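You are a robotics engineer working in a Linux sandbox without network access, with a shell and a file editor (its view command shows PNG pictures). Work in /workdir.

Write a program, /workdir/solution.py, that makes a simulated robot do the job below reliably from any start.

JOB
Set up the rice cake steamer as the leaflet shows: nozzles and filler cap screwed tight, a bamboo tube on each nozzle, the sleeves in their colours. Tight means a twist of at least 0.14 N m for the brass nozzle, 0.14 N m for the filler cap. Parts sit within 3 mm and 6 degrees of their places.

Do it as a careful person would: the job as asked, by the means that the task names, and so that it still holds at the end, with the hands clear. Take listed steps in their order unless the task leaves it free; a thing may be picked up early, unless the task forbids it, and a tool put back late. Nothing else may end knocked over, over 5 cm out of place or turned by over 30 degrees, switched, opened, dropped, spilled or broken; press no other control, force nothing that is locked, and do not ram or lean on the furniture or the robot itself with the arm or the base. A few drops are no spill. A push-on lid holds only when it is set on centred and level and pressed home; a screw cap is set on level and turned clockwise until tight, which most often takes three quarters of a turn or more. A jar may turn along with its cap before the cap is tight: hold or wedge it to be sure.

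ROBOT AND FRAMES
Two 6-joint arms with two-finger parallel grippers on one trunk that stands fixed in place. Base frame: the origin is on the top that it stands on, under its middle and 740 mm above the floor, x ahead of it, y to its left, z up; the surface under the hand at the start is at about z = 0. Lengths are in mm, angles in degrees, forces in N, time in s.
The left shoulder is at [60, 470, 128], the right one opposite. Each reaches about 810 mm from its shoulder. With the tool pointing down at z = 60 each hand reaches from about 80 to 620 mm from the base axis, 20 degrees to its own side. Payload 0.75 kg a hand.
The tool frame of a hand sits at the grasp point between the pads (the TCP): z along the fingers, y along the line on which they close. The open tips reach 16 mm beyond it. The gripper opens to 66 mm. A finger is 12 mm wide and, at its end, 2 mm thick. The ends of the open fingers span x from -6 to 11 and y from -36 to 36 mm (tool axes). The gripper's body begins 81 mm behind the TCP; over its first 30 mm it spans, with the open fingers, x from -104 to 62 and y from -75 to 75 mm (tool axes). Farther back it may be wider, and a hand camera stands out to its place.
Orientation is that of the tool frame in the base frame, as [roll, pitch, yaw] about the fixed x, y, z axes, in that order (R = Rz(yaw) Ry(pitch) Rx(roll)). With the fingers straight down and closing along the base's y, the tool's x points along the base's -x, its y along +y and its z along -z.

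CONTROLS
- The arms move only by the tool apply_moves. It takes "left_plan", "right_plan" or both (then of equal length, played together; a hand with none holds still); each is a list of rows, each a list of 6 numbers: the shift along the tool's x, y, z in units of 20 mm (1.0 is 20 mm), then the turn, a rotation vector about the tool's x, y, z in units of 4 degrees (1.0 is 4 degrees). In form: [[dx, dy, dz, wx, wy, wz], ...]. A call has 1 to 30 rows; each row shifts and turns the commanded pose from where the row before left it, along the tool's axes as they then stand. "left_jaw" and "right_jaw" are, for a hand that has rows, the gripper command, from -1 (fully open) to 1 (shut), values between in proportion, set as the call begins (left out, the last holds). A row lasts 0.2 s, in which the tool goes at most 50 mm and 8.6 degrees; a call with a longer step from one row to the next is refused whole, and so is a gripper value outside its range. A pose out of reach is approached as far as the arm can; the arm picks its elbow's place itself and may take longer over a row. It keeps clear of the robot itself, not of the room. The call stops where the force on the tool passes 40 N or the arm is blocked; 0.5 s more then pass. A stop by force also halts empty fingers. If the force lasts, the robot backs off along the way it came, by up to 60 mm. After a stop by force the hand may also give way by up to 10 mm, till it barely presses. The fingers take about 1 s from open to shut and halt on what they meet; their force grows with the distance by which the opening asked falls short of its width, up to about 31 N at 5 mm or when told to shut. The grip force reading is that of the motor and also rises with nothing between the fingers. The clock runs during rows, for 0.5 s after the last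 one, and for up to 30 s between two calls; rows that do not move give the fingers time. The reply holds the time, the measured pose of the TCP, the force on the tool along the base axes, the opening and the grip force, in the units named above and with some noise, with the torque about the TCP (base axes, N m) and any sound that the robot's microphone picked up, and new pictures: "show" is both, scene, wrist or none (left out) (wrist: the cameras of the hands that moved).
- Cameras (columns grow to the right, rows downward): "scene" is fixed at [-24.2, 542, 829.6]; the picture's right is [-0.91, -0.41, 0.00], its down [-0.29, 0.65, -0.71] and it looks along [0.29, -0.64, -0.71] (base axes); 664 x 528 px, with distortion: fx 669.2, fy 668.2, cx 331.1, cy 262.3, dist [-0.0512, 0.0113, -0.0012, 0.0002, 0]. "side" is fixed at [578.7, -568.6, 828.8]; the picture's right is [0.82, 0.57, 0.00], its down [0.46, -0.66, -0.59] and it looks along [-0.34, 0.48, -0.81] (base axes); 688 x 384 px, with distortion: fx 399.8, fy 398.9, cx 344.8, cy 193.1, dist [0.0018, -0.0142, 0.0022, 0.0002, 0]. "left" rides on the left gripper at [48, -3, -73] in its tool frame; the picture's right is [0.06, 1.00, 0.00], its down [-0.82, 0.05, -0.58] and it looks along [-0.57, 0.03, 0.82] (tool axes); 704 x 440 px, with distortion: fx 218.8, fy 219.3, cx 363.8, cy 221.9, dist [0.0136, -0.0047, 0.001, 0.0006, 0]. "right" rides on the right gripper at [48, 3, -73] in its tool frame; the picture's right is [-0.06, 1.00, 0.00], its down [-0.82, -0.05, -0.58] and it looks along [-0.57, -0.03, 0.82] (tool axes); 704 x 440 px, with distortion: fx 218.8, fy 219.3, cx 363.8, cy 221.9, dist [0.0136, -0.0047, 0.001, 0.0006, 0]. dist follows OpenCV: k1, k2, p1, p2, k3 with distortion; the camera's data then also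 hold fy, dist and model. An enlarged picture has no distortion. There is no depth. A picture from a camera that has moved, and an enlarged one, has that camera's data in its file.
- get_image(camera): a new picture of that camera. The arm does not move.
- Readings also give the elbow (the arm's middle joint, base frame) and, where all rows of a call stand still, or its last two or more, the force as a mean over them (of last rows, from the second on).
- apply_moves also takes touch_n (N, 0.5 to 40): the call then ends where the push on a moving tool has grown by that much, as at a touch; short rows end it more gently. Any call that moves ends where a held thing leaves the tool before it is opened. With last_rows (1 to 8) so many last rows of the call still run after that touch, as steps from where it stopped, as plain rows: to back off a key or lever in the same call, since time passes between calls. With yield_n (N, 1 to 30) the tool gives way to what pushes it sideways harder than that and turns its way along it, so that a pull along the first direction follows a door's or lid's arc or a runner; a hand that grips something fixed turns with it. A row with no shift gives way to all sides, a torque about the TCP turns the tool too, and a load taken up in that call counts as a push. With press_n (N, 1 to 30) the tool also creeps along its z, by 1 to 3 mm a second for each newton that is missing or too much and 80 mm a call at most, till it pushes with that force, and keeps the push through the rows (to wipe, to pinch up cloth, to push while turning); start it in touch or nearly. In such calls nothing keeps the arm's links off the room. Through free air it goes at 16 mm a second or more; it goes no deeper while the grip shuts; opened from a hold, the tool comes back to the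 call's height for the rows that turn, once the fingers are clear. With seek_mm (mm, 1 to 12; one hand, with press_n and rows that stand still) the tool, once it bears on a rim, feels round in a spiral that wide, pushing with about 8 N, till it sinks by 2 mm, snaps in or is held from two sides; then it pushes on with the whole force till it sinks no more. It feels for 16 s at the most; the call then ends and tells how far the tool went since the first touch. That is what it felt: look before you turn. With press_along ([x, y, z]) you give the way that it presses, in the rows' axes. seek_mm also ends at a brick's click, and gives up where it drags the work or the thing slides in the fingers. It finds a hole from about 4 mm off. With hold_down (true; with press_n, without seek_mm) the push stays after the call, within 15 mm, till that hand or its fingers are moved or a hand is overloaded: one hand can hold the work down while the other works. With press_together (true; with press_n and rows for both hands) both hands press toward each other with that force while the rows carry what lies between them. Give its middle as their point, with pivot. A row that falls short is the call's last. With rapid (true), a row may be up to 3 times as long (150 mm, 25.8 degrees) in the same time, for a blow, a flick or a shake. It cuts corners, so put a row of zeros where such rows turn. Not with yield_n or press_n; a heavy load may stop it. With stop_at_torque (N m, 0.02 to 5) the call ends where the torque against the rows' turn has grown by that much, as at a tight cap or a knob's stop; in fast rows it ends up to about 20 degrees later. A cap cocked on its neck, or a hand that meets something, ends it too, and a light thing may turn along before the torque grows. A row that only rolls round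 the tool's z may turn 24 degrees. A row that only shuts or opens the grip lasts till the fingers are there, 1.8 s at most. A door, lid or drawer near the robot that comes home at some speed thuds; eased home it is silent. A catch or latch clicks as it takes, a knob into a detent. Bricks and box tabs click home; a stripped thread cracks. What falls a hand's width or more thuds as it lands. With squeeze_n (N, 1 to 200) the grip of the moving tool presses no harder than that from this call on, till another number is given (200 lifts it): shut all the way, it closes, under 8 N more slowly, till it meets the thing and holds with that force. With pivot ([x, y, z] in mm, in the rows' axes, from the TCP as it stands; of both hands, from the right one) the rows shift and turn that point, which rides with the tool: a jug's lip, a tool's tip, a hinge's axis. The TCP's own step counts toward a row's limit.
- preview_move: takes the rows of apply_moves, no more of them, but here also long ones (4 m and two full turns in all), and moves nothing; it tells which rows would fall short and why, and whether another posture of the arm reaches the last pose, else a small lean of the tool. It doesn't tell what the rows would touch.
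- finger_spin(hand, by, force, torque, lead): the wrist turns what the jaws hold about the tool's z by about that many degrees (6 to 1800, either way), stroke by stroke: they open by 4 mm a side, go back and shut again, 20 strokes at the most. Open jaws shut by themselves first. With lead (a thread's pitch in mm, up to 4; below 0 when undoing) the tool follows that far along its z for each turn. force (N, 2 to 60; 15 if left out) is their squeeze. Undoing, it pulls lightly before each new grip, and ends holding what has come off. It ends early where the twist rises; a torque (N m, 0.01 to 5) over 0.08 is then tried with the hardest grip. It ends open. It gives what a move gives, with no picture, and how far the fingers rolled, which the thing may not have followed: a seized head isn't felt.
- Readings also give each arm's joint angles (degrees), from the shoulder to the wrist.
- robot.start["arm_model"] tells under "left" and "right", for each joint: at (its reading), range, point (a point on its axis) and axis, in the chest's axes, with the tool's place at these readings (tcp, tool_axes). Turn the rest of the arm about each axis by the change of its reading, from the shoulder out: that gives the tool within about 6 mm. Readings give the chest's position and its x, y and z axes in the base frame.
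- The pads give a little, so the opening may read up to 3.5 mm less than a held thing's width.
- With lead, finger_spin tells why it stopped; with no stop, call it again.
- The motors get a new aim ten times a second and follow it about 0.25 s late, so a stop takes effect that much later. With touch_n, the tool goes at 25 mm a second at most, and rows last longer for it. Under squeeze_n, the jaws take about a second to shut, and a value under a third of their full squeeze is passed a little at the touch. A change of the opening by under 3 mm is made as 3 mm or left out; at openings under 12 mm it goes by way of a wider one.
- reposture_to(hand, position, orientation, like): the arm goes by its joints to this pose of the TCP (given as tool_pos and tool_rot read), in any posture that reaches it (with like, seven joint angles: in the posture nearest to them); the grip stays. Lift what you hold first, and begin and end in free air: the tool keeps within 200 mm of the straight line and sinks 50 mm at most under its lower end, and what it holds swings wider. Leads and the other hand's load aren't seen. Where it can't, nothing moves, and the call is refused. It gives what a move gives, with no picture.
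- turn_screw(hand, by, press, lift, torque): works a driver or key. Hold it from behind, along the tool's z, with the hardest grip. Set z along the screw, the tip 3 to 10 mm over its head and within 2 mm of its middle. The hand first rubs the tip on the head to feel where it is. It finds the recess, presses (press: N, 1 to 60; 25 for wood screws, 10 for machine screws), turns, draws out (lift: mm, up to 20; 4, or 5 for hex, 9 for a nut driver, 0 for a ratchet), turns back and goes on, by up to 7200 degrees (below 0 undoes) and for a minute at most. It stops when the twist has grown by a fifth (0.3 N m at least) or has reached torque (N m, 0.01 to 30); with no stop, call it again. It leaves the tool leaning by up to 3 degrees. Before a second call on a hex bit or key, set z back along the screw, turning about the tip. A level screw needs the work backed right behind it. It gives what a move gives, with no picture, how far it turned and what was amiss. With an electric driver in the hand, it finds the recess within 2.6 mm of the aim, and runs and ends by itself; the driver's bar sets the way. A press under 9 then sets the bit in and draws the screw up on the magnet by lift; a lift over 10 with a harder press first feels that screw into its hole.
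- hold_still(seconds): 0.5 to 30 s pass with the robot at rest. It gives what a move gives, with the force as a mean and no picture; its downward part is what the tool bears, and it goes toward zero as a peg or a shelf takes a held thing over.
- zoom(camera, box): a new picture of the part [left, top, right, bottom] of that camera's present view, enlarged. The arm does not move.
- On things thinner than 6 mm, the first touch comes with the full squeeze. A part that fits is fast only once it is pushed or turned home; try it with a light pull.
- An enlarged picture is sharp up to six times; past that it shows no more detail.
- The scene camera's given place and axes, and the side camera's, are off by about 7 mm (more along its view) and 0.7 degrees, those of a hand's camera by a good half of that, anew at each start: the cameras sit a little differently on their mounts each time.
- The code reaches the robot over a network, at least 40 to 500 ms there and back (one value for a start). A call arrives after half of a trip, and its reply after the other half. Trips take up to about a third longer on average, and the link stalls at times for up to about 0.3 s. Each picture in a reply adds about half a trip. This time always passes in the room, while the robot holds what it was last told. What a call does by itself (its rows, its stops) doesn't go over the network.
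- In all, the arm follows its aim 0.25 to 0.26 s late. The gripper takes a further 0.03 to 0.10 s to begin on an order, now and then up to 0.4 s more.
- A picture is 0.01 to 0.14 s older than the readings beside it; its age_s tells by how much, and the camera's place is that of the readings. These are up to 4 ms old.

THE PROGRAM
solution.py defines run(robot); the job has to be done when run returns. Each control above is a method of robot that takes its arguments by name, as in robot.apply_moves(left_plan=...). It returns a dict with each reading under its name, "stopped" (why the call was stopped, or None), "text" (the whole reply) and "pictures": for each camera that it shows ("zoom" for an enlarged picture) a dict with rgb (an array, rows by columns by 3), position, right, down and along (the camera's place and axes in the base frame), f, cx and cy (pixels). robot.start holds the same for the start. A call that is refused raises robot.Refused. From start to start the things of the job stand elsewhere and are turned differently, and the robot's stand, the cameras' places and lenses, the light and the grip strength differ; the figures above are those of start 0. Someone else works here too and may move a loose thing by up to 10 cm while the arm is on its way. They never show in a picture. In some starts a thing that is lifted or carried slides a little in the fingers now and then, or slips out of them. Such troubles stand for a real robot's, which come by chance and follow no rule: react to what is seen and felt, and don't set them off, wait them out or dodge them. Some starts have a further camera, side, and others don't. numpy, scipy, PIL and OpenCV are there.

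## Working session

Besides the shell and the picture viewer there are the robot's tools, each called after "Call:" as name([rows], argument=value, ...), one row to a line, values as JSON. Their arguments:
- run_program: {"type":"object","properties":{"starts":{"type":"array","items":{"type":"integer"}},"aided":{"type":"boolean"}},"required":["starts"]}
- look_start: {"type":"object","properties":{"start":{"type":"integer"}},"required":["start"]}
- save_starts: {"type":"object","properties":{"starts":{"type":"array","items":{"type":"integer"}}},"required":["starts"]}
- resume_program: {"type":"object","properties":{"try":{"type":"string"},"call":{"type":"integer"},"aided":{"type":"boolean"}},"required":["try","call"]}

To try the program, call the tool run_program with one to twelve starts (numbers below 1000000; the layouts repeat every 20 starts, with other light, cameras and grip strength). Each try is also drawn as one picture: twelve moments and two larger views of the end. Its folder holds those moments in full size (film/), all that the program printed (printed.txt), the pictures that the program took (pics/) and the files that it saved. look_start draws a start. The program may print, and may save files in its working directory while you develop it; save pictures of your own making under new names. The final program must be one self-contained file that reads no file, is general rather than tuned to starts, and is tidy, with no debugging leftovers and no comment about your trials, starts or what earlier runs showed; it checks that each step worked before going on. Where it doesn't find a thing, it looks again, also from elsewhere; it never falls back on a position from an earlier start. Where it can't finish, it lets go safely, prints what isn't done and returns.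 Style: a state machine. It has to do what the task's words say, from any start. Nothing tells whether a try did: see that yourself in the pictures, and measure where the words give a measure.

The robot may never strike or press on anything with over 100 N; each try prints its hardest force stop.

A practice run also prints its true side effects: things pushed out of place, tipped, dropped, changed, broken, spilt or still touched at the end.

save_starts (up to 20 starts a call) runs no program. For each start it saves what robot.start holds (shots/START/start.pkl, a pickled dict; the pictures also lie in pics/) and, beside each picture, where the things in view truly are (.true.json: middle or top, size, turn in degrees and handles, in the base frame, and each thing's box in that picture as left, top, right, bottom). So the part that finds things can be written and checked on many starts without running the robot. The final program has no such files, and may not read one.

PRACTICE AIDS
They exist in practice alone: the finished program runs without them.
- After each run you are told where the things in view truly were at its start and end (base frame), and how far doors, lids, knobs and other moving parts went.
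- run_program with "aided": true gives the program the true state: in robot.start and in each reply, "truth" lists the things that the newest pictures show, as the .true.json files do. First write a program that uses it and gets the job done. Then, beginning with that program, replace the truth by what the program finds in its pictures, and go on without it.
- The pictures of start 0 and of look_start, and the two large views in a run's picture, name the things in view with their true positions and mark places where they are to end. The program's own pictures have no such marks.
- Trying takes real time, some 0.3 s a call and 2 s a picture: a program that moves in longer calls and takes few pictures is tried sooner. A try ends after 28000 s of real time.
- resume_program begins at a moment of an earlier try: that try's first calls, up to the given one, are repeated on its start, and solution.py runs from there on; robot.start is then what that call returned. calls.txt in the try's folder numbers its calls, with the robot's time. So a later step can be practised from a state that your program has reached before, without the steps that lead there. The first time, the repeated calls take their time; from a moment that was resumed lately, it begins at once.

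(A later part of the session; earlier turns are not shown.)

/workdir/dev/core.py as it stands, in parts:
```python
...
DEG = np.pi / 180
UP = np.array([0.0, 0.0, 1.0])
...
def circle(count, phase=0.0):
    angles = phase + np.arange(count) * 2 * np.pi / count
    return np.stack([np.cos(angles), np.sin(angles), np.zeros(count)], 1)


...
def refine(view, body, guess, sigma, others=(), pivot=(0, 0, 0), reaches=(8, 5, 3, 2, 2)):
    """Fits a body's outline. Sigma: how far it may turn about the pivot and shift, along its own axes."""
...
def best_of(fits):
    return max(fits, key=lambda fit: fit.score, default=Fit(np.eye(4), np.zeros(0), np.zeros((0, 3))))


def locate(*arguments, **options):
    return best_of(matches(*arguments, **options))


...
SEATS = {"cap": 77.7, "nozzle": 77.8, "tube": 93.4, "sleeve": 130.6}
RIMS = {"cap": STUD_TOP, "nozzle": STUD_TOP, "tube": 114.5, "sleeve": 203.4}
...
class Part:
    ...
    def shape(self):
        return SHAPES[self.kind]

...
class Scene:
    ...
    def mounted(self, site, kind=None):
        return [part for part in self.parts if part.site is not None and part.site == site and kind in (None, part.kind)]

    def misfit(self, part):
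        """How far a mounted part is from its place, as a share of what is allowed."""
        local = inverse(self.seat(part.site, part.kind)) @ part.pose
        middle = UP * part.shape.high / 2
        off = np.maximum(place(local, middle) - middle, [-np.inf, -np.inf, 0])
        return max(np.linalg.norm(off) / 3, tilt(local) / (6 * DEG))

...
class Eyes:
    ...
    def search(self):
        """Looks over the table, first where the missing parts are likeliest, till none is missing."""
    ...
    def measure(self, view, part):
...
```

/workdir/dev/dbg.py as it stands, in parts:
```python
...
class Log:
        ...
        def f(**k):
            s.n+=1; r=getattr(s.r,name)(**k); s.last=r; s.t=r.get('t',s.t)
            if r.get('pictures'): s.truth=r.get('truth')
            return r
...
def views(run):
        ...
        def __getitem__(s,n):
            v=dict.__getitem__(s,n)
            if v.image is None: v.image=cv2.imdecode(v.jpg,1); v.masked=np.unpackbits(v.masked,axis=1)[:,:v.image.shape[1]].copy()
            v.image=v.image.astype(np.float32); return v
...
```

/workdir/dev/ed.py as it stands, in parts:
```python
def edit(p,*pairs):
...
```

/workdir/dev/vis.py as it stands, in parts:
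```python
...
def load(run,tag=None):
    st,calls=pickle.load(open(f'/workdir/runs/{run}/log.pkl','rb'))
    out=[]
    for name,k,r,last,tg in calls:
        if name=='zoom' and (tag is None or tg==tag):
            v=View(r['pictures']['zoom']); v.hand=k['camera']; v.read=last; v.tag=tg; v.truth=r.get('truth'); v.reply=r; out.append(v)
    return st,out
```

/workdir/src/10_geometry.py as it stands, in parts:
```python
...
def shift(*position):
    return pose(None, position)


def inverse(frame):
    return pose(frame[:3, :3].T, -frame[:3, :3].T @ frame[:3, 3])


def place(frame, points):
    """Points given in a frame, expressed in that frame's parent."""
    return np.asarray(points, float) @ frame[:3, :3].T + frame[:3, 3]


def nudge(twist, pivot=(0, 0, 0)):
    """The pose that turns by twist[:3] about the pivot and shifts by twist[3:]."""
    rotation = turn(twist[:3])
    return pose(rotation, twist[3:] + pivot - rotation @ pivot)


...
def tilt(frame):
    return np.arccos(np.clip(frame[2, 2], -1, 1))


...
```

```bash
cd /workdir; cat src/80_job.py; cat dev/dbg.py dev/driver.py dev/ed.py
```

```text
# ---------------------------------------------------------------- the job

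ORDER = ("cap", "nozzle", "tube", "sleeve")
SCREWED = ("cap", "nozzle")
LEANS = np.array([0, 8, 16, 24, 32, 40]) * DEG
SCREWING_REACH = 554.0      # from the shoulder, with the hand upright
MOST_TOWED = 40.0
MOST_SETBACKS = 8           # for one step
MOST_CHOICES = 90           # for the whole job


@dataclass
class Move:
    """An arm takes a part to a site, or, with no site, to a spot from which it is taken anew."""
    cost: float
    arm: Arm
    part: Part
    pick: Stance
    place: Stance = None
    site: int = None


def cheapest(options):
    return min(filter(None, options), key=lambda option: option.cost, default=None)


class Planner:
    """Chooses the part, the arm and the grip."""

    def __init__(self, scene, hands):
        self.scene, self.hands = scene, hands

    def at_site(self, arm, part, grip, site):
        rise = RIMS[part.kind] - SEATS[part.kind] + 15
        return self.hands.stance(arm, part, self.scene.seat(site, part.kind), grip, rise, self.scene.mounted(site),
                                 pushing=part.kind == "tube")

    def at_spot(self, arm, part, grip, frame):
        rise = part.shape.high - pinch_height(grip) + 15
        return self.hands.stance(arm, part, frame, grip, rise, self.scene.mounted(part.site))

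    def moves(self, part, origin, site=None, spot=None):
        """The ways to take the part from the origin to the site, or else to the spot."""
        leans = LEANS[:1] if spot is None and part.kind in SCREWED else LEANS
        for arm, lean in itertools.product(self.scene.arms, leans):
            grip = grip_for(part.kind, lean)
            pick = self.at_spot(arm, part, grip, origin)
            end = pick and (self.at_site(arm, part, grip, site) if spot is None else self.at_spot(arm, part, grip, spot))
            if end:
                yield Move(pick.cost + end.cost + 0.5 * (lean / (25 * DEG)) ** 2, arm, part, pick, end, site)

    def spots(self, part):
        """Level places where a part can be left for a while."""
        scene = self.scene
        return [spot for spot in [scene.boiler @ shift(0, 0, LID.high), *scene.vacated]
                if all(np.linalg.norm((other.middle - spot[:3, 3])[:2]) > 45 for other in scene.parts if other.grip is None)]

    def first_move(self, parts, site):
        """The first move of the easiest way to get one of these parts to the site."""
        ways = [move for part in parts for move in self.moves(part, part.pose, site)]
        if not ways or cheapest(ways).cost > 5:
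            for part in parts:
                for spot in self.spots(part):
                    second = cheapest(self.moves(part, spot, site))
                    first = second and cheapest(self.moves(part, part.pose, spot=spot))
                    if first:
                        first.cost += second.cost + 1
                        ways.append(first)
        if not ways:
            raise Setback(f"{parts[0]} can't be brought to its place")
        return cheapest(ways)

    def hold(self, part, height=None):
        """The easiest way to take hold of something on the boiler."""
        moves = []
        for arm, lean in itertools.product(self.scene.arms, LEANS[:1] if part.kind in SCREWED else LEANS):
            pick = self.at_spot(arm, part, grip_for(part.kind, lean, height), part.pose)
            moves.append(pick and Move(pick.cost + 0.5 * (lean / (25 * DEG)) ** 2, arm, part, pick, site=part.site))
        if not any(moves):
            raise Setback(f"{part} can't be gripped on the boiler")
        return cheapest(moves)

    def pull(self):
        """The bare stud that is farthest beyond the reach of an upright hand, and the way it should go; or None."""
        scene, pulls = self.scene, []
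        room = MOST_TOWED - np.linalg.norm((scene.boiler - scene.boiler_origin)[:2, 3])
        for site in range(len(SITES)):
            stud = Part("neck" if site == FILLER else "stud", scene.boiler @ shift(*SITES[site]), site=site)
            toward = (scene.nearest_arms(stud.middle)[0].shoulder - stud.middle) * [1, 1, 0]
            excess = np.linalg.norm(toward) - SCREWING_REACH
            if excess > 0 and room > 6 and not scene.mounted(site):
                pulls.append((excess, stud, unit(toward) * min(excess + 12, room)))
        return max(pulls, key=lambda pull: pull[0])[1:] if pulls else None


class Job:
    """The state machine. Each state is a method that returns the next one."""

    def __init__(self, robot):
        self.link = Link(robot)
        self.scene = Scene([Arm(self.link, "left"), Arm(self.link, "right")])
        self.eyes = Eyes(self.scene)
        self.hands = Hands(self.scene, self.eyes)
        self.planner = Planner(self.scene, self.hands)
        self.colours = None     # of the sleeves, site by site
        self.move = None
        self.setbacks = 0       # since the last step was done
        self.choices = 0

    def run(self, state=None):
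        state = state or self.get_bearings
        while state:
            try:
                state = state()
            except Setback as setback:
                print(f"Setback: {setback}")
                self.setbacks += 1
                state = self.recover if self.setbacks <= MOST_SETBACKS else self.give_up

    def steps_left(self):
        """The leaflet's steps that are not done, as (kind, site), the sites farthest from the loose parts first."""
        scene, steps = self.scene, []
        for kind in ORDER:
            sites = [FILLER] if kind == "cap" else list(range(FILLER))
            loose = [part.middle for part in scene.parts if part.kind == kind and part.site is None]
            if loose:
                shoulder = scene.nearest_arms(np.mean(loose, axis=0))[0].shoulder
                sites.sort(key=lambda site: -np.linalg.norm(scene.seat(site, kind)[:3, 3] - shoulder))
            steps += [(kind, site) for site in sites if not any(part.done for part in scene.mounted(site, kind))]
        return steps

    def judge(self, arm, part):
        """Looks at a mounted part. It is done if it is fast and well in place; after setbacks, if it is in place."""
        for each in self.eyes.inspect(arm, part):
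            each.done = each.fast and self.scene.misfit(each) < (0.65 if self.setbacks < 2 and not each.done else 0.87)

    def get_bearings(self):
        """Finds the leaflet and the boiler, calibrates the arms on it, and reads the leaflet."""
        self.eyes.find_leaflet()
        self.eyes.find_boiler()
        calibration = Calibration(self.scene.arms, self.scene.boiler)
        for arm in self.scene.arms:
            self.eyes.calibrate(arm, calibration)
        self.scene.boiler_origin = self.scene.boiler
        self.colours = self.eyes.find_leaflet()
        return self.choose

    def find_boiler(self):
        expected = self.scene.boiler
        self.eyes.find_boiler()
        if np.linalg.norm((self.scene.boiler - expected)[:2, 3]) > 25:
            self.scene.boiler_origin = self.scene.boiler
        return self.choose

    def find_parts(self):
        self.eyes.search()
        return self.choose

    def choose(self):
        """Picks what to do next."""
        scene, steps = self.scene, self.steps_left()
        self.choices += 1
        if self.choices > MOST_CHOICES:
            return self.give_up
        if scene.boiler_astray:
            return self.find_boiler
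        if any(arm.held for arm in scene.arms):
            return self.put_aside if self.move.site is None or self.setbacks == 5 else self.set_on
        if scene.missing():
            return self.find_parts
        if any(part.site is not None and not part.done for part in scene.parts):
            return self.take_hold
        if not steps:
            return self.review
        if self.planner.pull():
            return self.pull_boiler
        kind, site = steps[0]
        self.move = self.planner.first_move(scene.loose(kind, self.colours[site] if kind == "sleeve" else None), site)
        return self.fetch

    def pull_boiler(self):
        """Draws the boiler a little nearer, so that a part can be screwed onto its far stud."""
        stud, way = self.planner.pull()
        move = self.planner.hold(stud)
        self.hands.approach(move.arm, stud, move.pick)
        self.scene.boiler_astray = True
        self.hands.tow(move.arm, way)
        return self.choose

    def fetch(self):
        move = self.move
        self.hands.approach(move.arm, move.part, move.pick)
        if move.part.kind != "tube" and move.part.pose[2, 3] < TRAY_TOP:
            self.scene.vacated.append(move.part.pose)
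        self.hands.lift(move.arm)
        return self.put_aside if move.site is None else self.set_on

    def put_aside(self):
        """Stands the part on the spot that was planned, or else on any."""
        arm, part = self.move.arm, self.move.part
        spots = [self.move.place.frame] if self.move.site is None and not self.setbacks else self.planner.spots(part)
        stance = cheapest(self.planner.at_spot(arm, part, part.grip, spot) for spot in spots)
        if not stance:
            raise Setback(f"there is nowhere to put {part}")
        self.hands.hover(arm, stance, 0)
        self.hands.put_down(arm, stance)
        return self.choose

    def set_on(self):
        """Carries the part to its site and sets it on."""
        arm, part, site = self.move.arm, self.move.part, self.move.site
        stance = self.planner.at_site(arm, part, part.grip, site)
        if not stance:
            return self.put_aside
        if part.kind in SCREWED and is_like(part.grip, grip_for(part.kind, 0), 2.5, 2.5 * DEG):
            stance.frame = stance.frame @ pose(about_z(arm.reach(stance.tool)[5] + 150 * DEG))
        self.hands.hover(arm, stance, RIMS[part.kind] - SEATS[part.kind])
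        self.eyes.sight_boiler(arm)
        stance.frame = aligned(self.eyes.sight_seat(arm, site, part.kind), stance.frame)
        self.hands.enter(arm, stance)
        part.site, part.seat, part.fast, self.move.place = site, RIMS[part.kind] - DEPTHS[part.kind], False, stance
        return self.fasten

    def take_hold(self):
        """Looks again at a part that is on the boiler but not home, and grips it if that is still so."""
        part = min((part for part in self.scene.parts if part.site is not None and not part.done),
                   key=lambda part: part.seat)
        self.judge(self.scene.nearest_arms(part.middle)[0], part)
        if part.done:
            return self.choose
        only_askew = part.kind == "tube" and part.fast and (part.seat < SEATS["tube"] + 1.8
                                                            or self.scene.mounted(part.site, "sleeve"))
        self.move = move = self.planner.hold(part, TUBE_TOP_HOLD if only_askew else None)
        move.place = move.pick
        if part.kind in SCREWED:
            move.pick.frame = move.pick.frame @ pose(about_z(move.arm.reach(move.pick.tool)[5] - 150 * DEG))
        self.hands.approach(move.arm, part, move.pick)
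        if part.kind in SCREWED:
            part.fast = False
            move.arm.roll(-ROLL_RANGE - move.arm.joints[5], 12 * DEG)
        return self.fasten

    def fasten(self):
        arm, part = self.move.arm, self.move.part
        seat = aligned(self.scene.seat(part.site, part.kind), self.move.place.frame)
        if part.kind in SCREWED:
            self.hands.screw(arm, part)
        elif part.kind == "sleeve":
            self.hands.slide(arm, part, seat)
        elif pinch_height(part.grip) > TUBE_TOP_HOLD - 10:
            self.hands.straighten(arm, part, seat)
        else:
            self.hands.push(arm, part, seat)
        part.fast = True
        self.hands.withdraw(arm)
        return self.check

    def check(self):
        self.judge(self.move.arm, self.move.part)
        for part in self.scene.mounted(self.move.site):
            if not part.done:
                raise Setback(f"{part} is not home")
        self.setbacks = 0
        return self.choose

    def review(self):
        """Looks once more at what is uppermost at each site."""
        for site in range(len(SITES)):
            part = max(self.scene.mounted(site), key=lambda part: part.seat)
            self.judge(self.scene.nearest_arms(part.middle)[0], part)
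        return self.choose if self.steps_left() else self.finish

    def recover(self):
        for arm in self.scene.arms:
            self.hands.get_clear(arm)
        return self.choose if self.colours else self.get_bearings

    def give_up(self):
        """Puts down what is held, and says what is not done."""
        for arm in self.scene.arms:
            with suppress(Setback):
                self.hands.get_clear(arm)
                if arm.held:
                    self.put_aside()
            with suppress(Setback):
                self.scene.park(arm)
        print("Not done:", ", ".join(f"the {kind} at place {site + 1}" for kind, site in self.steps_left()))

    def finish(self):
        for arm in self.scene.arms:
            self.scene.park(arm)
        print("The steamer is set up.")


def run(robot):
    Job(robot).run()
"""Logging wrapper around core for practice runs."""
from dv import *
import traceback
class Log:
    def __init__(s,robot,n=0): s.r=robot; s.n=n; s.start=robot.start; s.Refused=robot.Refused; s.truth=robot.start.get('truth'); s.t=robot.start['t']; s.last=robot.start
    def __getattr__(s,name):
        def f(**k):
            s.n+=1; r=getattr(s.r,name)(**k); s.last=r; s.t=r.get('t',s.t)
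            if r.get('pictures'): s.truth=r.get('truth')
            return r
        return f
G=type('G',(),dict(log=None,views=[],ctx=[],verbose=True,deep=0))
def say(*a):
    with open("log.txt","a") as f: f.write(" "*len(G.ctx)+" ".join(str(x) for x in a)+"\n")
def wrap(cls,name,after=None,announce=False):
    old=getattr(cls,name)
    def new(*a,**k):
        if announce: say('>',name,'#%d t%.0f'%(G.log.n,G.log.t),*[getattr(x,'name',None) or x.kind+(':'+x.colour if x.colour else '') for x in a if isinstance(x,(Arm,Part))]); G.ctx.append(name)
        try: r=old(*a,**k)
        except Setback as e:
            if not hasattr(e,'said'): e.said=1; say('SETBACK',str(e)[:200],'#%d t%.0f'%(G.log.n,G.log.t))
            raise
        finally:
            if announce: G.ctx.pop()
        if after: after(r,*a,**k)
        return r
    setattr(cls,name,new)
def state(arm):
    T=arm.tool; return '%s %s F%s tw%.2f o%.1f'%(arm.name[0],place(T,PINCH).round(1),np.array(arm.reading('force')).round(0),arm.twist(),arm.opening)
def extra():
    r=G.log.last; e={k:v for k,v in r.items() if k not in('t','stopped','text','pictures','truth') and not k.startswith(('left','right','chest','stop'))}
    return (r.get('stopped') or '')[:110]+(str(e) if e else '')
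def on_glide(r,arm,goal,pace=0,force=0):
    if G.verbose: say('glide',state(arm),'miss',arm.miss(goal,arm.held.grip[:3,3] if arm.held and not force else PINCH).round(1),'rot',(turn_of(arm.tool@inverse(goal))/DEG).round(1),'f%.0f'%force if force else '')
def on_send(r,arm,*a,**k):
    if extra(): say('!!',extra())
def pack(o): o.maps={}; o.jpg=cv2.imencode('.jpg',np.clip(o.image,0,255).astype(np.uint8),[1,96])[1]; o.image=None; o.masked=np.packbits(o.masked,axis=1)
def on_view(v,arm,*a,**k):
    v.tag='/'.join(G.ctx); v.n=G.log.n; v.fits=[]; v.truth=G.log.truth; v.hand=arm.name; v.opening=arm.opening
    for o in G.views:
        if getattr(o,'jpg',None) is None and sys.getrefcount(o)<=3: pack(o)
    G.views.append(v)
def on_fit(f,view,body,guess,*a,**k):
    if G.deep: return
    if hasattr(view,'fits'): view.fits.append(f)
    if isinstance(guess,list): guess=min(guess,key=lambda g:abs(g-f.pose).sum())
    pv=UP*body[0][0].high if hasattr(body[0][0],'high') else FINGERTIPS; e=twist_of(f.pose@inverse(guess),place(guess,pv)); mid=place(f.pose,pv/2); t=''
    if getattr(view,'truth',None):
        b=min(view.truth,key=lambda t:np.linalg.norm(np.array(t['centre'])-mid)); t='| %s %s tilt %s'%(b['name'][:12],(np.array(b['centre'])-mid).round(0),b.get('tilt'))
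    if G.verbose: say('fit #%s %.2f n%d'%(getattr(view,'n','?'),f.score,len(f.marks)),'rot',(e[:3]/DEG).round(1),'d',e[3:].round(1),'at',f.pose[:3,3].round(1),'tilt %.1f'%(tilt(f.pose)/DEG),t)
def deep(name,after):
    old=getattr(core,name)
    def new(*a,**k):
        G.deep+=1
        try: f=old(*a,**k)
        finally: G.deep-=1
        after(f,*a); return f
    setattr(core,name,new)
def install():
    if getattr(core,'wrapped',0): return
    core.wrapped=1
    wrap(Arm,'glide',on_glide); wrap(Arm,'send',on_send); wrap(Arm,'picture',on_view)
    wrap(Arm,'roll',lambda r,arm,a,*_,**k:G.verbose and say('roll %.1f'%(a/DEG),'q6 %.1f'%(arm.joints[5]/DEG),state(arm)))
    wrap(Arm,'set_jaws',lambda r,arm,o:G.verbose and say('jaws',o,state(arm)))
    wrap(Scene,'travel',lambda r,s,arm,q,*a,**k:G.verbose and say('travel',state(arm),(q/DEG).round()))
    wrap(Scene,'misfit',lambda r,s,p:say('MISFIT',p,p.site,'%.2f'%r,(lambda L,m:'off %s tilt %.1f'%((place(L,m)-m).round(1),tilt(L)/DEG))(inverse(s.seat(p.site,p.kind))@p.pose,UP*p.shape.high/2)))
    deep('locate',on_fit); deep('matches',lambda fs,*a:[on_fit(f,*a) for f in fs if f.score>.45]); wrap(core,'refine',on_fit)
    for cls in [getattr(core,n) for n in ('Hands','Eyes','Job') if hasattr(core,n)]:
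        for n,f in list(vars(cls).items()):
            if callable(f) and not isinstance(f,staticmethod) and n not in QUIET: wrap(cls,n,announce=True)
QUIET=('__init__','stance','screens','vantages','missing','overviews','go_and_see','run','moves','is_missing','steps_left','release','leave','leave_home','judge','check_grip','measure')
def keep(obj,link,name):
    r=link.robot; link.robot=None; rd=link.readings; link.readings=None
    pickle.dump((obj,link,G.log.n),open(name+'.pkl','wb')); link.robot=r; link.readings=rd; say('KEPT',name,'call',G.log.n)
def resume(robot,path):
    obj,link,n=pickle.load(open(path,'rb')); G.log=link.robot=Log(robot,n); link.readings=robot.start; return obj,link
def keep_none(): pass
def done():
    for v in G.views:
        if getattr(v,'jpg',None) is None: pack(v)
    pickle.dump(G.views,open('views.pkl','wb'))
def views(run):
    V=pickle.load(open(f'/workdir/runs/{run}/views.pkl','rb'))
    class D(dict):
        def __getitem__(s,n):
            v=dict.__getitem__(s,n)
            if v.image is None: v.image=cv2.imdecode(v.jpg,1); v.masked=np.unpackbits(v.masked,axis=1)[:,:v.image.shape[1]].copy()
            v.image=v.image.astype(np.float32); return v
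    return D({v.n:v for v in V})

def drive(robot,path=None,state=None,stop=None):
    """Runs the job with checkpoints before some states."""
    install()
    if path: job,link=resume(robot,path)
    else: G.log=Log(robot); job=Job(G.log)
    if not hasattr(core,'kept'):
        core.kept=1
        for name in ('choose','set_on','fasten','recover','review'):
            def hook(name,old=getattr(Job,name)):
                def new(self):
                    if stop and stop(self,name): return None
                    keep(self,self.link,'k%03d_%s'%(G.log.n,name))
                    if name=='set_on': m=self.move; say('MOVE',m.part,m.site,m.arm.name,'cost %.1f %.1f'%(m.pick.cost,m.place.cost),'lean %.0f'%(180-tilt(m.pick.grip)/DEG))
                    return old(self)
                setattr(Job,name,new)
            hook(name)
    try: job.run(getattr(job,state or path.split('/')[-1][5:-4]) if path else None)
    except Exception: print(traceback.format_exc()[-700:])
    finally: done()
    print('cpu %.0f'%time.process_time())
import sys; sys.path.insert(0,'/workdir/dev')
from dbg import *
def run(robot): drive(robot)
def edit(p,*pairs):
    import glob; p=glob.glob('/workdir/src/'+p+'*')[0]; s=open(p).read()
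    for a,b in pairs:
        if isinstance(a,tuple):
            i=s.index(a[0]); j=s.index(a[1],i+1) if a[1] else len(s); s=s[:i]+b+s[j:]
        else:
            assert s.count(a)==1,(p,a,s.count(a)); s=s.replace(a,b)
    open(p,'w').write(s)
```

```bash
cd /workdir; ls runs | tail -30; ls runs/024_start300 | tr '\n' ' '; cat dev/dv.py dev/sv.py build.py; python3 - <<'E'
import json
t=json.load(open('shots/0/pics/000_scene.true.json')) if __import__('os').path.exists('shots/0/pics/000_scene.true.json') else None
print(json.dumps(t)[:2500])
E
```

```text
019_start221
020_start204
020_start221
021_start204
021_start221
022_start204
023_start204
023_start207
023_start216
023_start221
023_start233
023_start239
024_start300
024_start301
024_start302
024_start303
024_start305
024_start306
024_start307
024_start308
024_start309
024_start310
024_start311
024_start312
025_start400
025_start402
025_start406
025_start409
025_start413
025_start415
calls.txt film film.png k038_choose.pkl k058_choose.pkl k085_choose.pkl k099_set_on.pkl k110_fasten.pkl k145_choose.pkl k169_choose.pkl k180_set_on.pkl k193_fasten.pkl k241_choose.pkl k270_choose.pkl k281_set_on.pkl k296_fasten.pkl k341_choose.pkl k373_choose.pkl k384_set_on.pkl k396_fasten.pkl k446_choose.pkl k458_set_on.pkl k468_fasten.pkl k490_choose.pkl k501_set_on.pkl k515_fasten.pkl k532_choose.pkl k532_recover.pkl k534_choose.pkl k534_recover.pkl k576_choose.pkl k576_recover.pkl k623_choose.pkl k623_recover.pkl k669_choose.pkl k669_recover.pkl k715_choose.pkl k715_recover.pkl k762_choose.pkl k762_recover.pkl k809_choose.pkl k809_recover.pkl log.txt pics printed.txt solution.py views.pkl import sys,pickle,time; sys.path.insert(0,'/workdir/dev'); sys.path.insert(0,'/workdir')
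from core import *
import core
from tile import tile
np.set_printoptions(precision=2,suppress=True,linewidth=200)
def rpy(a): a=np.radians(a); return about_z(a[2])@about_y(a[1])@turn([a[0],0,0])
def draw(v,fits,z=1,gain=1):
    im=cv2.resize(np.clip(v.image*gain,0,255).astype(np.uint8)[:,:,::-1],None,fx=z,fy=z,interpolation=cv2.INTER_CUBIC).copy()
    cs,_=cv2.findContours(v.masked,cv2.RETR_LIST,cv2.CHAIN_APPROX_SIMPLE); cv2.drawContours(im,[(c*z).astype(np.int32) for c in cs],-1,(255,200,0),1)
    for f in fits if isinstance(fits,list) else [fits]:
        if f is None or not len(f.points): continue
        for p,g in zip(v.project(place(f.pose,f.points)),f.marks):
            cv2.circle(im,(int(round(((p[0]+.5)*z-.5)*4)),int(round(((p[1]+.5)*z-.5)*4))),5,(0,255,0) if g>.5 else (255,0,255),-1,cv2.LINE_AA,2)
    return im
def show(ims,cols=3,scale=.65,labels=None,out='a'): cv2.imwrite(f'/workdir/v/{out}.png',tile(ims,cols,scale,labels))
def oldviews(run,tag):
    st,calls=pickle.load(open(f'/workdir/runs/{run}/log.pkl','rb')); out=[]
    for name,k,r,last,tg in calls:
        if name=='zoom' and tg==tag:
            v=View(r['pictures']['zoom']); v.hand=k['camera']; v.read=last; v.truth=r.get('truth'); out.append(v)
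    return st,out
def mount(h):
    s=1 if h=='left' else -1; A=np.array([[.059*s,.9983,0],[-.8165,.0483*s,-.5753],[-.5743,.034*s,.8179]]).T; U,_,V=np.linalg.svd(A)
    return pose(U@V,(47.7,-3*s,-74.15))
from dbg import *
# sv.py run:n,n run:n ... -> v/a.png
ims=[];L=[];C={}
for a in sys.argv[1:]:
    run,ns=a.split(':'); V=C.setdefault(run,views(run))
    for n in (map(int,ns.split(',')) if ns[0]!='+' else [k for k in V if k>=int(ns)][:12]):
        v=V[n]; ims.append(draw(v,v.fits[-1:],1,1.2)); L.append('%s %s %.2f'%(run[-7:],n,v.fits[-1].score if v.fits else 0))
show(ims,3 if len(ims)>4 else 2,.66 if len(ims)>4 else 1,L)
import glob,sys
open('/workdir/dev/core.py','w').write('\n\n'.join(open(f).read() for f in sorted(glob.glob('/workdir/src/*.py'))))
if 'final' in sys.argv: open('/workdir/solution.py','w').write(open('/workdir/dev/core.py').read())
{"time_s": 0.0, "things": [{"name": "steamer boiler", "centre": [351.0, -104.0, 45.0], "size": [232.0, 176.0, 89.0], "yaw": -89.0, "tilt": 0, "foot_top_z": [0.0, 89.0], "box": [228, 230, 336, 340]}, {"name": "bamboo tube", "centre": [61.0, -337.0, 55.0], "size": [36.0, 36.0, 110.0], "yaw": -66.0, "tilt": 0, "foot_top_z": [0.0, 110.0], "box": [480, 206, 509, 265]}, {"name": "red rattan sleeve", "centre": [360.0, -304.0, 24.0], "size": [41.0, 41.0, 40.0], "yaw": -95.0, "tilt": 0, "foot_top_z": [4.0, 44.0], "box": [316, 200, 339, 231]}, {"name": "bamboo tube", "centre": [353.0, -384.0, 59.0], "size": [36.0, 36.0, 110.0], "yaw": -95.0, "tilt": 0, "foot_top_z": [4.0, 114.0], "box": [339, 148, 358, 204]}, {"name": "yellow rattan sleeve", "centre": [450.0, -312.0, 24.0], "size": [41.0, 41.0, 40.0], "yaw": -95.0, "tilt": 0, "foot_top_z": [4.0, 44.0], "box": [275, 185, 297, 215]}, {"name": "bamboo tube", "centre": [443.0, -392.0, 59.0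], "size": [36.0, 36.0, 110.0], "yaw": -95.0, "tilt": 0, "foot_top_z": [4.0, 114.0], "box": [298, 135, 316, 190]}, {"name": "green rattan sleeve", "centre": [271.0, -297.0, 24.0], "size": [41.0, 41.0, 40.0], "yaw": -95.0, "tilt": 0, "foot_top_z": [4.0, 44.0], "box": [359, 216, 383, 247]}, {"name": "brass nozzle", "centre": [285.0, 100.0, 22.0], "size": [32.0, 32.0, 36.0], "yaw": -91.0, "tilt": 0, "foot_top_z": [4.0, 40.0], "box": [249, 388, 272, 417]}, {"name": "brass nozzle", "centre": [336.0, 174.0, 22.0], "size": [32.0, 32.0, 36.0], "yaw": -91.0, "tilt": 0, "foot_top_z": [4.0, 40.0], "box": [191, 417, 215, 446]}, {"name": "brass nozzle", "centre": [395.0, 98.0, 22.0], "size": [32.0, 32.0, 36.0], "yaw": -91.0, "tilt": 0, "foot_top_z": [4.0, 40.0], "box": [184, 362, 207, 390]}, {"name": "filler cap", "centre": [441.0, 173.0, 14.0], "size": [38.0, 38.0, 19.0], "yaw": -91.0, "tilt": 0, "foot_top_z": [4.0, 23.0], "box": [126, 392, 155, 421]}, {"name": "bamboo tray", "centre": [357.0, -344.0, 9.0], "size": [180.0, 280.0, 18.0], "yaw": -95.0, "tilt": 0, "foot_top_z": [0.0, 18.0], "box": [253, 164, 422, 263]}, {"name": "nozzle tray", "centre": [356.0, 139.0, 7.0], "size": [180.0, 280.0, 13.0], "yaw": -91.0, "tilt": 0, "foot_top_z": [0.0, 13.0], "box": [91, 335, 315, 501]}, {"name": "rice cake steamer leaflet", "centre": [630.0, -136.0, 133.0], "size": [420.0, 193.0, 265.0], "yaw": -92.0, "tilt": 0, "foot_top_z": [0.0, 265.0], "box": [-4, 51, 258, 341]}]}
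```

```bash
cd /workdir; cat dev/xp_drop.py; grep -n -B12 -A3 "not on the boiler" runs/024_start300/log.txt | head -60
```

```text
import sys; sys.path.insert(0,'/workdir/dev')
from dbg import *
def run(robot):
    install(); G.log=Log(robot); job=Job(G.log); s=job.scene; rng=np.random.default_rng(int(abs(robot.start['left_tool_pos'][0]*1000)))
    try:
        job.get_bearings(); job.find_parts(); keep(job,job.link,'found')
        parts=list(s.parts); rng.shuffle(parts); res=[]
        for part in parts:
            try:
                opts=[]
                for arm in s.arms:
                    for lean in (LEANS[:1] if part.kind in SCREWED else LEANS[1:4]):
                        st=job.planner.at_spot(arm,part,grip_for(part.kind,lean),part.pose)
                        if st: opts.append(Move(st.cost+rng.random()*.5,arm,part,st))
                m=cheapest(opts)
                if not m: continue
                arm=m.arm
                job.hands.approach(arm,part,m.pick); job.hands.lift(arm)
                site=FILLER if part.kind=='cap' else rng.integers(3)
                goal=s.seat(site,part.kind)@shift(0,0,RIMS[part.kind]-SEATS[part.kind]+50)
                for frac in [min(1,rng.uniform(.15,1.2)),.6,.4,.2,0]:
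                    now=arm.tool@part.grip
                    f=shift(*(goal[:3,3]-now[:3,3])*[frac,frac,min(1,frac*1.4)]+np.r_[rng.normal(size=2)*4,0])@now
                    tool=nudge(np.r_[rng.normal(size=2)*4*DEG,0,0,0,0],f[:3,3])@f@inverse(part.grip)
                    q=arm.solve(tool)
                    if q is not None and s.gauge(arm)(q)>8: break
                s.travel(arm,q,.7)
                at=(arm.tool@part.grip)
                arm.send([np.zeros(6)]*10,HOLDS[part.kind][1]+3)
                arm.held=None; s.parts.remove(part)
                r=G.log.get_image(camera='scene'); T=[t for t in r['truth'] if (part.colour or part.kind) in t['name'] and 'tray' not in t['name']]
                say('DROP',part,at[:3,3].round(),'tilt %.0f'%(tilt(at)/DEG),'->',[(t['centre'],t.get('tilt')) for t in T])
                job.hands.withdraw(arm)
            except Setback as e:
                say('FAIL',e)
                try: job.recover()
                except Setback: pass
                for a in s.arms:
                    if a.held: a.set_jaws(60); s.parts.remove(a.held); a.held=None
        s.floor=LOOSE_TOP; keep(job,job.link,'dropped')
        for arm in s.arms:
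            for target in [(150,arm.side*280,20),(380,arm.side*280,20),(150,arm.side*30,20),s.boiler[:3,3]+[0,0,40]]:
                try: job.eyes.go_and_see(arm,job.eyes.vantages(arm,np.array(target,float),(400,),step=45),lambda q:-strain(q))
                except Setback: continue
                view=arm.picture(place(arm.tool@arm.eye,(0,-140,400)),220); say('OVERVIEW',view.n)
                for t in list(view.truth or []):
                    c=np.array(t['centre'],float)
                    if any(k in t['name'] for k in ('tube','sleeve','brass','cap')) and np.linalg.norm((c-target)[:2])<130 and view.shows(view.project(c[None]))[0]:
                        v=arm.picture(c,80 if 'tube' in t['name'] else 45); say('ZOOM',v.n,t['name'],t['centre'],t.get('tilt'))
    except Exception: print(traceback.format_exc()[-700:])
    finally: done()
884- > inspect #532 t979 right tube
885-  travel r [ 392.1 -182.8  253.4] F[7. 5. 0.] tw-0.01 o66.0 [ 34.  10.  72.  14.  90. -66.]
886-  > sight_boiler #533 t981 right
887-   fit #534 0.91 n291 rot [-0.  -0.1  0.1] d [ 0.2 -0.2 -0.2] at [ 352.  -114.6   -0.2] tilt 0.1 | steamer boil [-1. -0.  7.] tilt 0
888-  fit #534 0.47 n105 rot [-1.   0.4 -0. ] d [ 0.9  1.6 -0.5] at [ 403.6 -122.    92.9] tilt 1.1 | bamboo tube [ 1. -1.  1.] tilt 2
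889-  fit #534 0.45 n107 rot [-1.2  0.4 -0. ] d [ 0.9  1.7 -2.8] at [ 403.6 -122.3   93.6] tilt 1.3 | bamboo tube [ 1. -1.  0.] tilt 2
890-  fit #534 0.39 n105 rot [ 0.2  0.4 -0. ] d [ 0.8 -0.4 -0.1] at [ 403.5 -121.8   99.2] tilt 0.3 | bamboo tube [ 1. -0. -5.] tilt 2
891-  fit #534 0.34 n108 rot [0.2 0.  0. ] d [ 0.1 -0.3 -0.2] at [ 403.5 -121.8  102.1] tilt 0.2 | bamboo tube [ 2. -0. -8.] tilt 2
892-  fit #534 0.32 n110 rot [ 0.3 -0.3  0. ] d [-0.5 -0.5  0.3] at [ 403.5 -121.7  105.6] tilt 0.5 | bamboo tube [  2.  -0. -12.] tilt 2
893-  fit #534 0.25 n111 rot [ 0.2 -0.1  0. ] d [-0.3 -0.3  0.2] at [ 403.4 -121.7  108.5] tilt 0.3 | bamboo tube [  2.  -0. -15.] tilt 2
894-  fit #534 0.34 n113 rot [-0.5 -0.2 -0. ] d [-0.3  0.9  0.2] at [ 403.5 -122.   111.6] tilt 0.7 | bamboo tube [  2.  -1. -18.] tilt 2
895-  fit #534 0.31 n116 rot [0.8 0.  0. ] d [ 0.2 -1.5 -0.5] at [ 403.5 -121.7  113.8] tilt 0.8 | bamboo tube [  2.   0. -20.] tilt 2
896:  SETBACK the tube is not on the boiler #534 t981
897-KEPT k534_recover call 534
898-> recover #534 t981
899- > get_clear #534 t981 left
```

```bash
cd /workdir/dev; cat > e1.py <<'E'
from ed import edit
edit('60',(("    def measure(self, view, part):",None),'''    def measure(self, view, part):
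        """Fits a part at its site, however high and askew it sits. Returns how well it fits."""
        scene, screens = self.scene, self.screens([part])
        seat = scene.seat(part.site, part.kind)
        if part.kind == "sleeve":
            seat = scene.mounted(part.site, "tube")[0].pose @ shift(0, 0, SEATS["sleeve"] - SEATS["tube"])
        give, pivot = [0.05, 0.05, 0.001, 0.7, 0.7, 3], 10 * UP
        heights = np.arange(0, RIMS[part.kind] - SEATS[part.kind], 3.0)
        fit = best_of([refine(view, part.body, seat @ shift(0, 0, z), give, screens, pivot) for z in heights[:2]])
        if fit.score < 0.8:
            rings = range({"tube": 4, "sleeve": 0}.get(part.kind, 2))
            leans = np.concatenate([np.zeros((1, 3))] + [circle(6 * ring + 6) * (ring + 1) * 2 * DEG for ring in rings])
            guesses = [seat @ nudge(np.r_[lean, UP * z], pivot) for lean in leans for z in heights]
            fit = best_of([fit, locate(view, part.body, guesses, give, 0.5, screens, pivot, count=6)])
        if fit.score >= 0.5:
            part.pose, part.seat = fit.pose, (inverse(scene.boiler) @ fit.pose)[2, 3]
        return fit.score
'''))
E
python3 e1.py; cd ..; python3 build.py; cd dev; cat > t7.py <<'E'
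from dbg import *
import glob,re,copy
for run in sorted(glob.glob('/workdir/runs/024_*'))[int(sys.argv[1])::2]:
    V=views(run.split('/')[-1]); K={int(re.search(r'k(\d+)_',f).group(1)):f for f in glob.glob(run+'/k*_choose.pkl')+glob.glob(run+'/k*_recover.pkl')}
    for n in V:
        v=dict.__getitem__(V,n)
        if 'check/inspect' in v.tag and n in K:
            job,link,_=pickle.load(open(K[n],'rb')); v=V[n]; s=job.scene; p=job.move.part; site=job.move.site
            if p not in s.parts: s.parts.append(p); p.site=site
            old=max(f.score for f in v.fits[1:][-8 if p.kind!='sleeve' else -2:]); op=p.pose
            t=time.time(); sc=job.eyes.measure(v,p); t=time.time()-t
            b=min(v.truth,key=lambda t:np.linalg.norm(np.array(t['centre'])-p.middle)+(0 if p.kind in t['name'] else 99))
            line='%s %d %s old %.2f new %.2f misfit %.2f tilt %.1f/%s z %.1f moved %.1f t%.1f'%(run[-3:],n,p.kind,old,sc,s.misfit(p),tilt(p.pose)/DEG,b['tilt'],p.seat-SEATS[p.kind],np.linalg.norm(place(op,UP*p.shape.high/2)-p.middle),t)
            nxt={'nozzle':'tube','tube':'sleeve'}.get(p.kind)
            if nxt:
                q=Part(nxt,s.seat(site,nxt),None,site,SEATS[nxt]); s.parts.append(q); line+=' | ghost %s %.2f'%(nxt,job.eyes.measure(v,q)); s.parts.remove(q)
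            if p.kind=='cap':
                q=Part('nozzle',s.seat(1,'nozzle'),None,1,SEATS['nozzle']); s.parts.append(q); line+=' | ghost nozzle %.2f'%(job.eyes.measure(v,q)); s.parts.remove(q)
            print(line); v.maps={}; v.image=None; v.masked=np.packbits(v.masked,axis=1)
E
(python3 t7.py 0 > /tmp/a.txt 2>&1 & python3 t7.py 1 > /tmp/b.txt 2>&1; wait); cat /tmp/a.txt /tmp/b.txt | sort -k3,3 -k7,7 | awk '{c[$3]++; if (c[$3]<=12) print}'; cat /tmp/a.txt /tmp/b.txt | grep -o "ghost.*" | sort | awk '{a[$2]=a[$2]" "$3} END{for(k in a) print k,a[k]}'
```

```text
309 117 cap old 0.82 new 0.82 misfit 0.04 tilt 0.2/0 z -0.5 moved 0.0 t0.1 | ghost nozzle 0.26
302 114 cap old 0.84 new 0.84 misfit 0.07 tilt 0.4/0 z -0.5 moved 0.0 t0.1 | ghost nozzle 0.29
312 120 cap old 0.87 new 0.87 misfit 0.10 tilt 0.1/0 z -0.7 moved 0.0 t0.1 | ghost nozzle 0.41
311 122 cap old 0.88 new 0.88 misfit 0.04 tilt 0.2/0 z -0.2 moved 0.0 t0.1 | ghost nozzle 0.31
301 115 cap old 0.89 new 0.89 misfit 0.11 tilt 0.6/0 z -0.6 moved 0.0 t0.0 | ghost nozzle 0.34
306 136 cap old 0.90 new 0.90 misfit 0.08 tilt 0.3/0 z -0.6 moved 0.0 t0.1 | ghost nozzle 0.42
308 115 cap old 0.90 new 0.90 misfit 0.11 tilt 0.1/0 z -0.7 moved 0.0 t0.1 | ghost nozzle 0.41
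310 118 cap old 0.90 new 0.90 misfit 0.06 tilt 0.2/0 z -0.4 moved 0.0 t0.1 | ghost nozzle 0.32
300 145 cap old 0.94 new 0.94 misfit 0.09 tilt 0.4/0 z -0.3 moved 0.2 t0.0 | ghost nozzle 0.21
305 163 cap old 0.95 new 0.95 misfit 0.11 tilt 0.6/0 z -0.5 moved 0.0 t0.1 | ghost nozzle 0.21
303 117 cap old 0.96 new 0.96 misfit 0.07 tilt 0.4/0 z -0.5 moved 0.0 t0.0 | ghost nozzle 0.27
309 189 nozzle old 0.35 new 0.34 misfit 0.00 tilt 0.1/0 z 0.0 moved 0.0 t1.1 | ghost tube 0.33
302 184 nozzle old 0.84 new 0.81 misfit 0.12 tilt 0.7/0 z -0.2 moved 0.0 t0.1 | ghost tube 0.39
302 320 nozzle old 0.82 new 0.82 misfit 0.04 tilt 0.4/0 z -0.2 moved 0.0 t0.0 | ghost tube 0.30
302 253 nozzle old 0.85 new 0.83 misfit 0.09 tilt 0.7/0 z -0.5 moved 0.4 t0.1 | ghost tube 0.39
306 307 nozzle old 0.85 new 0.83 misfit 0.03 tilt 0.1/0 z -0.5 moved 0.3 t0.1 | ghost tube 0.37
300 241 nozzle old 0.89 new 0.84 misfit 0.11 tilt 0.6/0 z -0.5 moved 0.5 t0.1 | ghost tube 0.33
301 322 nozzle old 0.89 new 0.85 misfit 0.11 tilt 0.3/0 z 0.3 moved 0.1 t0.1 | ghost tube 0.36
300 341 nozzle old 0.93 new 0.86 misfit 0.11 tilt 0.7/0 z 0.0 moved 0.0 t0.1 | ghost tube 0.33
303 337 nozzle old 0.87 new 0.86 misfit 0.10 tilt 0.4/0 z -0.6 moved 0.0 t0.1 | ghost tube 0.38
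305 265 nozzle old 0.88 new 0.86 misfit 0.09 tilt 0.5/0 z -0.2 moved 0.5 t0.1 | ghost tube 0.33
305 364 nozzle old 0.88 new 0.86 misfit 0.06 tilt 0.4/0 z -0.4 moved 0.4 t0.0 | ghost tube 0.38
309 271 nozzle old 0.87 new 0.86 misfit 0.12 tilt 1.0/0 z -0.3 moved 0.2 t0.1 | ghost tube 0.35
309 499 sleeve old 0.94 new 0.92 misfit 0.32 tilt 0.5/0 z -0.7 moved 0.1 t0.0
305 670 sleeve old 0.93 new 0.93 misfit 0.13 tilt 0.2/0 z -1.0 moved 0.1 t0.0
311 630 sleeve old 0.93 new 0.93 misfit 0.62 tilt 1.1/1 z 1.1 moved 0.6 t0.1
306 626 sleeve old 0.95 new 0.94 misfit 0.13 tilt 0.4/0 z 0.4 moved 0.1 t0.0
305 703 sleeve old 0.98 new 0.95 misfit 0.17 tilt 0.4/0 z -0.9 moved 0.0 t0.1
306 593 sleeve old 0.95 new 0.95 misfit 0.13 tilt 0.4/0 z 0.3 moved 0.2 t0.1
310 543 sleeve old 0.96 new 0.95 misfit 0.16 tilt 0.3/0 z -0.7 moved 0.0 t0.0
311 558 sleeve old 0.95 new 0.95 misfit 0.10 tilt 0.9/1 z -0.8 moved 0.0 t0.0
301 630 sleeve old 0.96 new 0.96 misfit 0.17 tilt 0.6/0 z 0.3 moved 0.0 t0.0
302 574 sleeve old 0.98 new 0.96 misfit 0.32 tilt 0.4/1 z -0.5 moved 0.1 t0.1
302 608 sleeve old 0.99 new 0.96 misfit 0.34 tilt 0.7/0 z 1.0 moved 0.3 t0.0
311 594 sleeve old 0.96 new 0.96 misfit 0.26 tilt 1.0/1 z 0.1 moved 0.0 t0.0
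302 413 tube old 0.85 new 0.85 misfit 0.04 tilt 0.2/0 z -0.4 moved 0.0 t0.1 | ghost sleeve 0.35
308 385 tube old 0.87 new 0.85 misfit 0.08 tilt 0.5/0 z 0.1 moved 0.0 t0.1 | ghost sleeve 0.47
300 490 tube old 0.87 new 0.86 misfit 0.31 tilt 0.9/1 z -0.5 moved 0.1 t0.1 | ghost sleeve 0.46
302 458 tube old 0.91 new 0.87 misfit 0.20 tilt 0.4/0 z -0.0 moved 0.4 t0.1 | ghost sleeve 0.44
305 552 tube old 0.89 new 0.87 misfit 0.09 tilt 0.4/0 z -0.3 moved 0.1 t0.1 | ghost sleeve 0.47
300 532 tube old 0.90 new 0.88 misfit 0.80 tilt 2.3/2 z 1.1 moved 0.1 t0.1 | ghost sleeve 0.50
301 524 tube old 0.91 new 0.88 misfit 0.48 tilt 0.3/0 z 1.3 moved 0.0 t0.1 | ghost sleeve 0.38
305 507 tube old 0.90 new 0.88 misfit 0.22 tilt 0.5/0 z 0.3 moved 0.2 t0.1 | ghost sleeve 0.49
309 425 tube old 0.89 new 0.88 misfit 0.30 tilt 0.3/0 z 0.6 moved 0.0 t0.1 | ghost sleeve 0.46
311 434 tube old 0.90 new 0.88 misfit 0.30 tilt 1.1/1 z 0.1 moved 0.2 t0.1 | ghost sleeve 0.46
302 524 tube old 0.91 new 0.89 misfit 0.23 tilt 0.8/1 z 0.2 moved 0.0 t0.1 | ghost sleeve 0.35
303 467 tube old 0.42 new 0.89 misfit 0.77 tilt 1.5/2 z 1.3 moved 2.3 t2.7 | ghost sleeve 0.36
tube  0.30 0.33 0.33 0.33 0.33 0.33 0.33 0.34 0.34 0.35 0.35 0.35 0.35 0.35 0.35 0.36 0.36 0.36 0.37 0.37 0.37 0.37 0.38 0.38 0.39 0.39 0.40 0.41 0.42 0.44 0.47
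nozzle  0.21 0.21 0.26 0.27 0.29 0.31 0.32 0.34 0.41 0.41 0.42
sleeve  0.33 0.35 0.35 0.36 0.36 0.37 0.38 0.40 0.41 0.43 0.43 0.44 0.44 0.44 0.46 0.46 0.46 0.47 0.47 0.48 0.49 0.49 0.49 0.50 0.50 0.52 0.52 0.54 0.57
```

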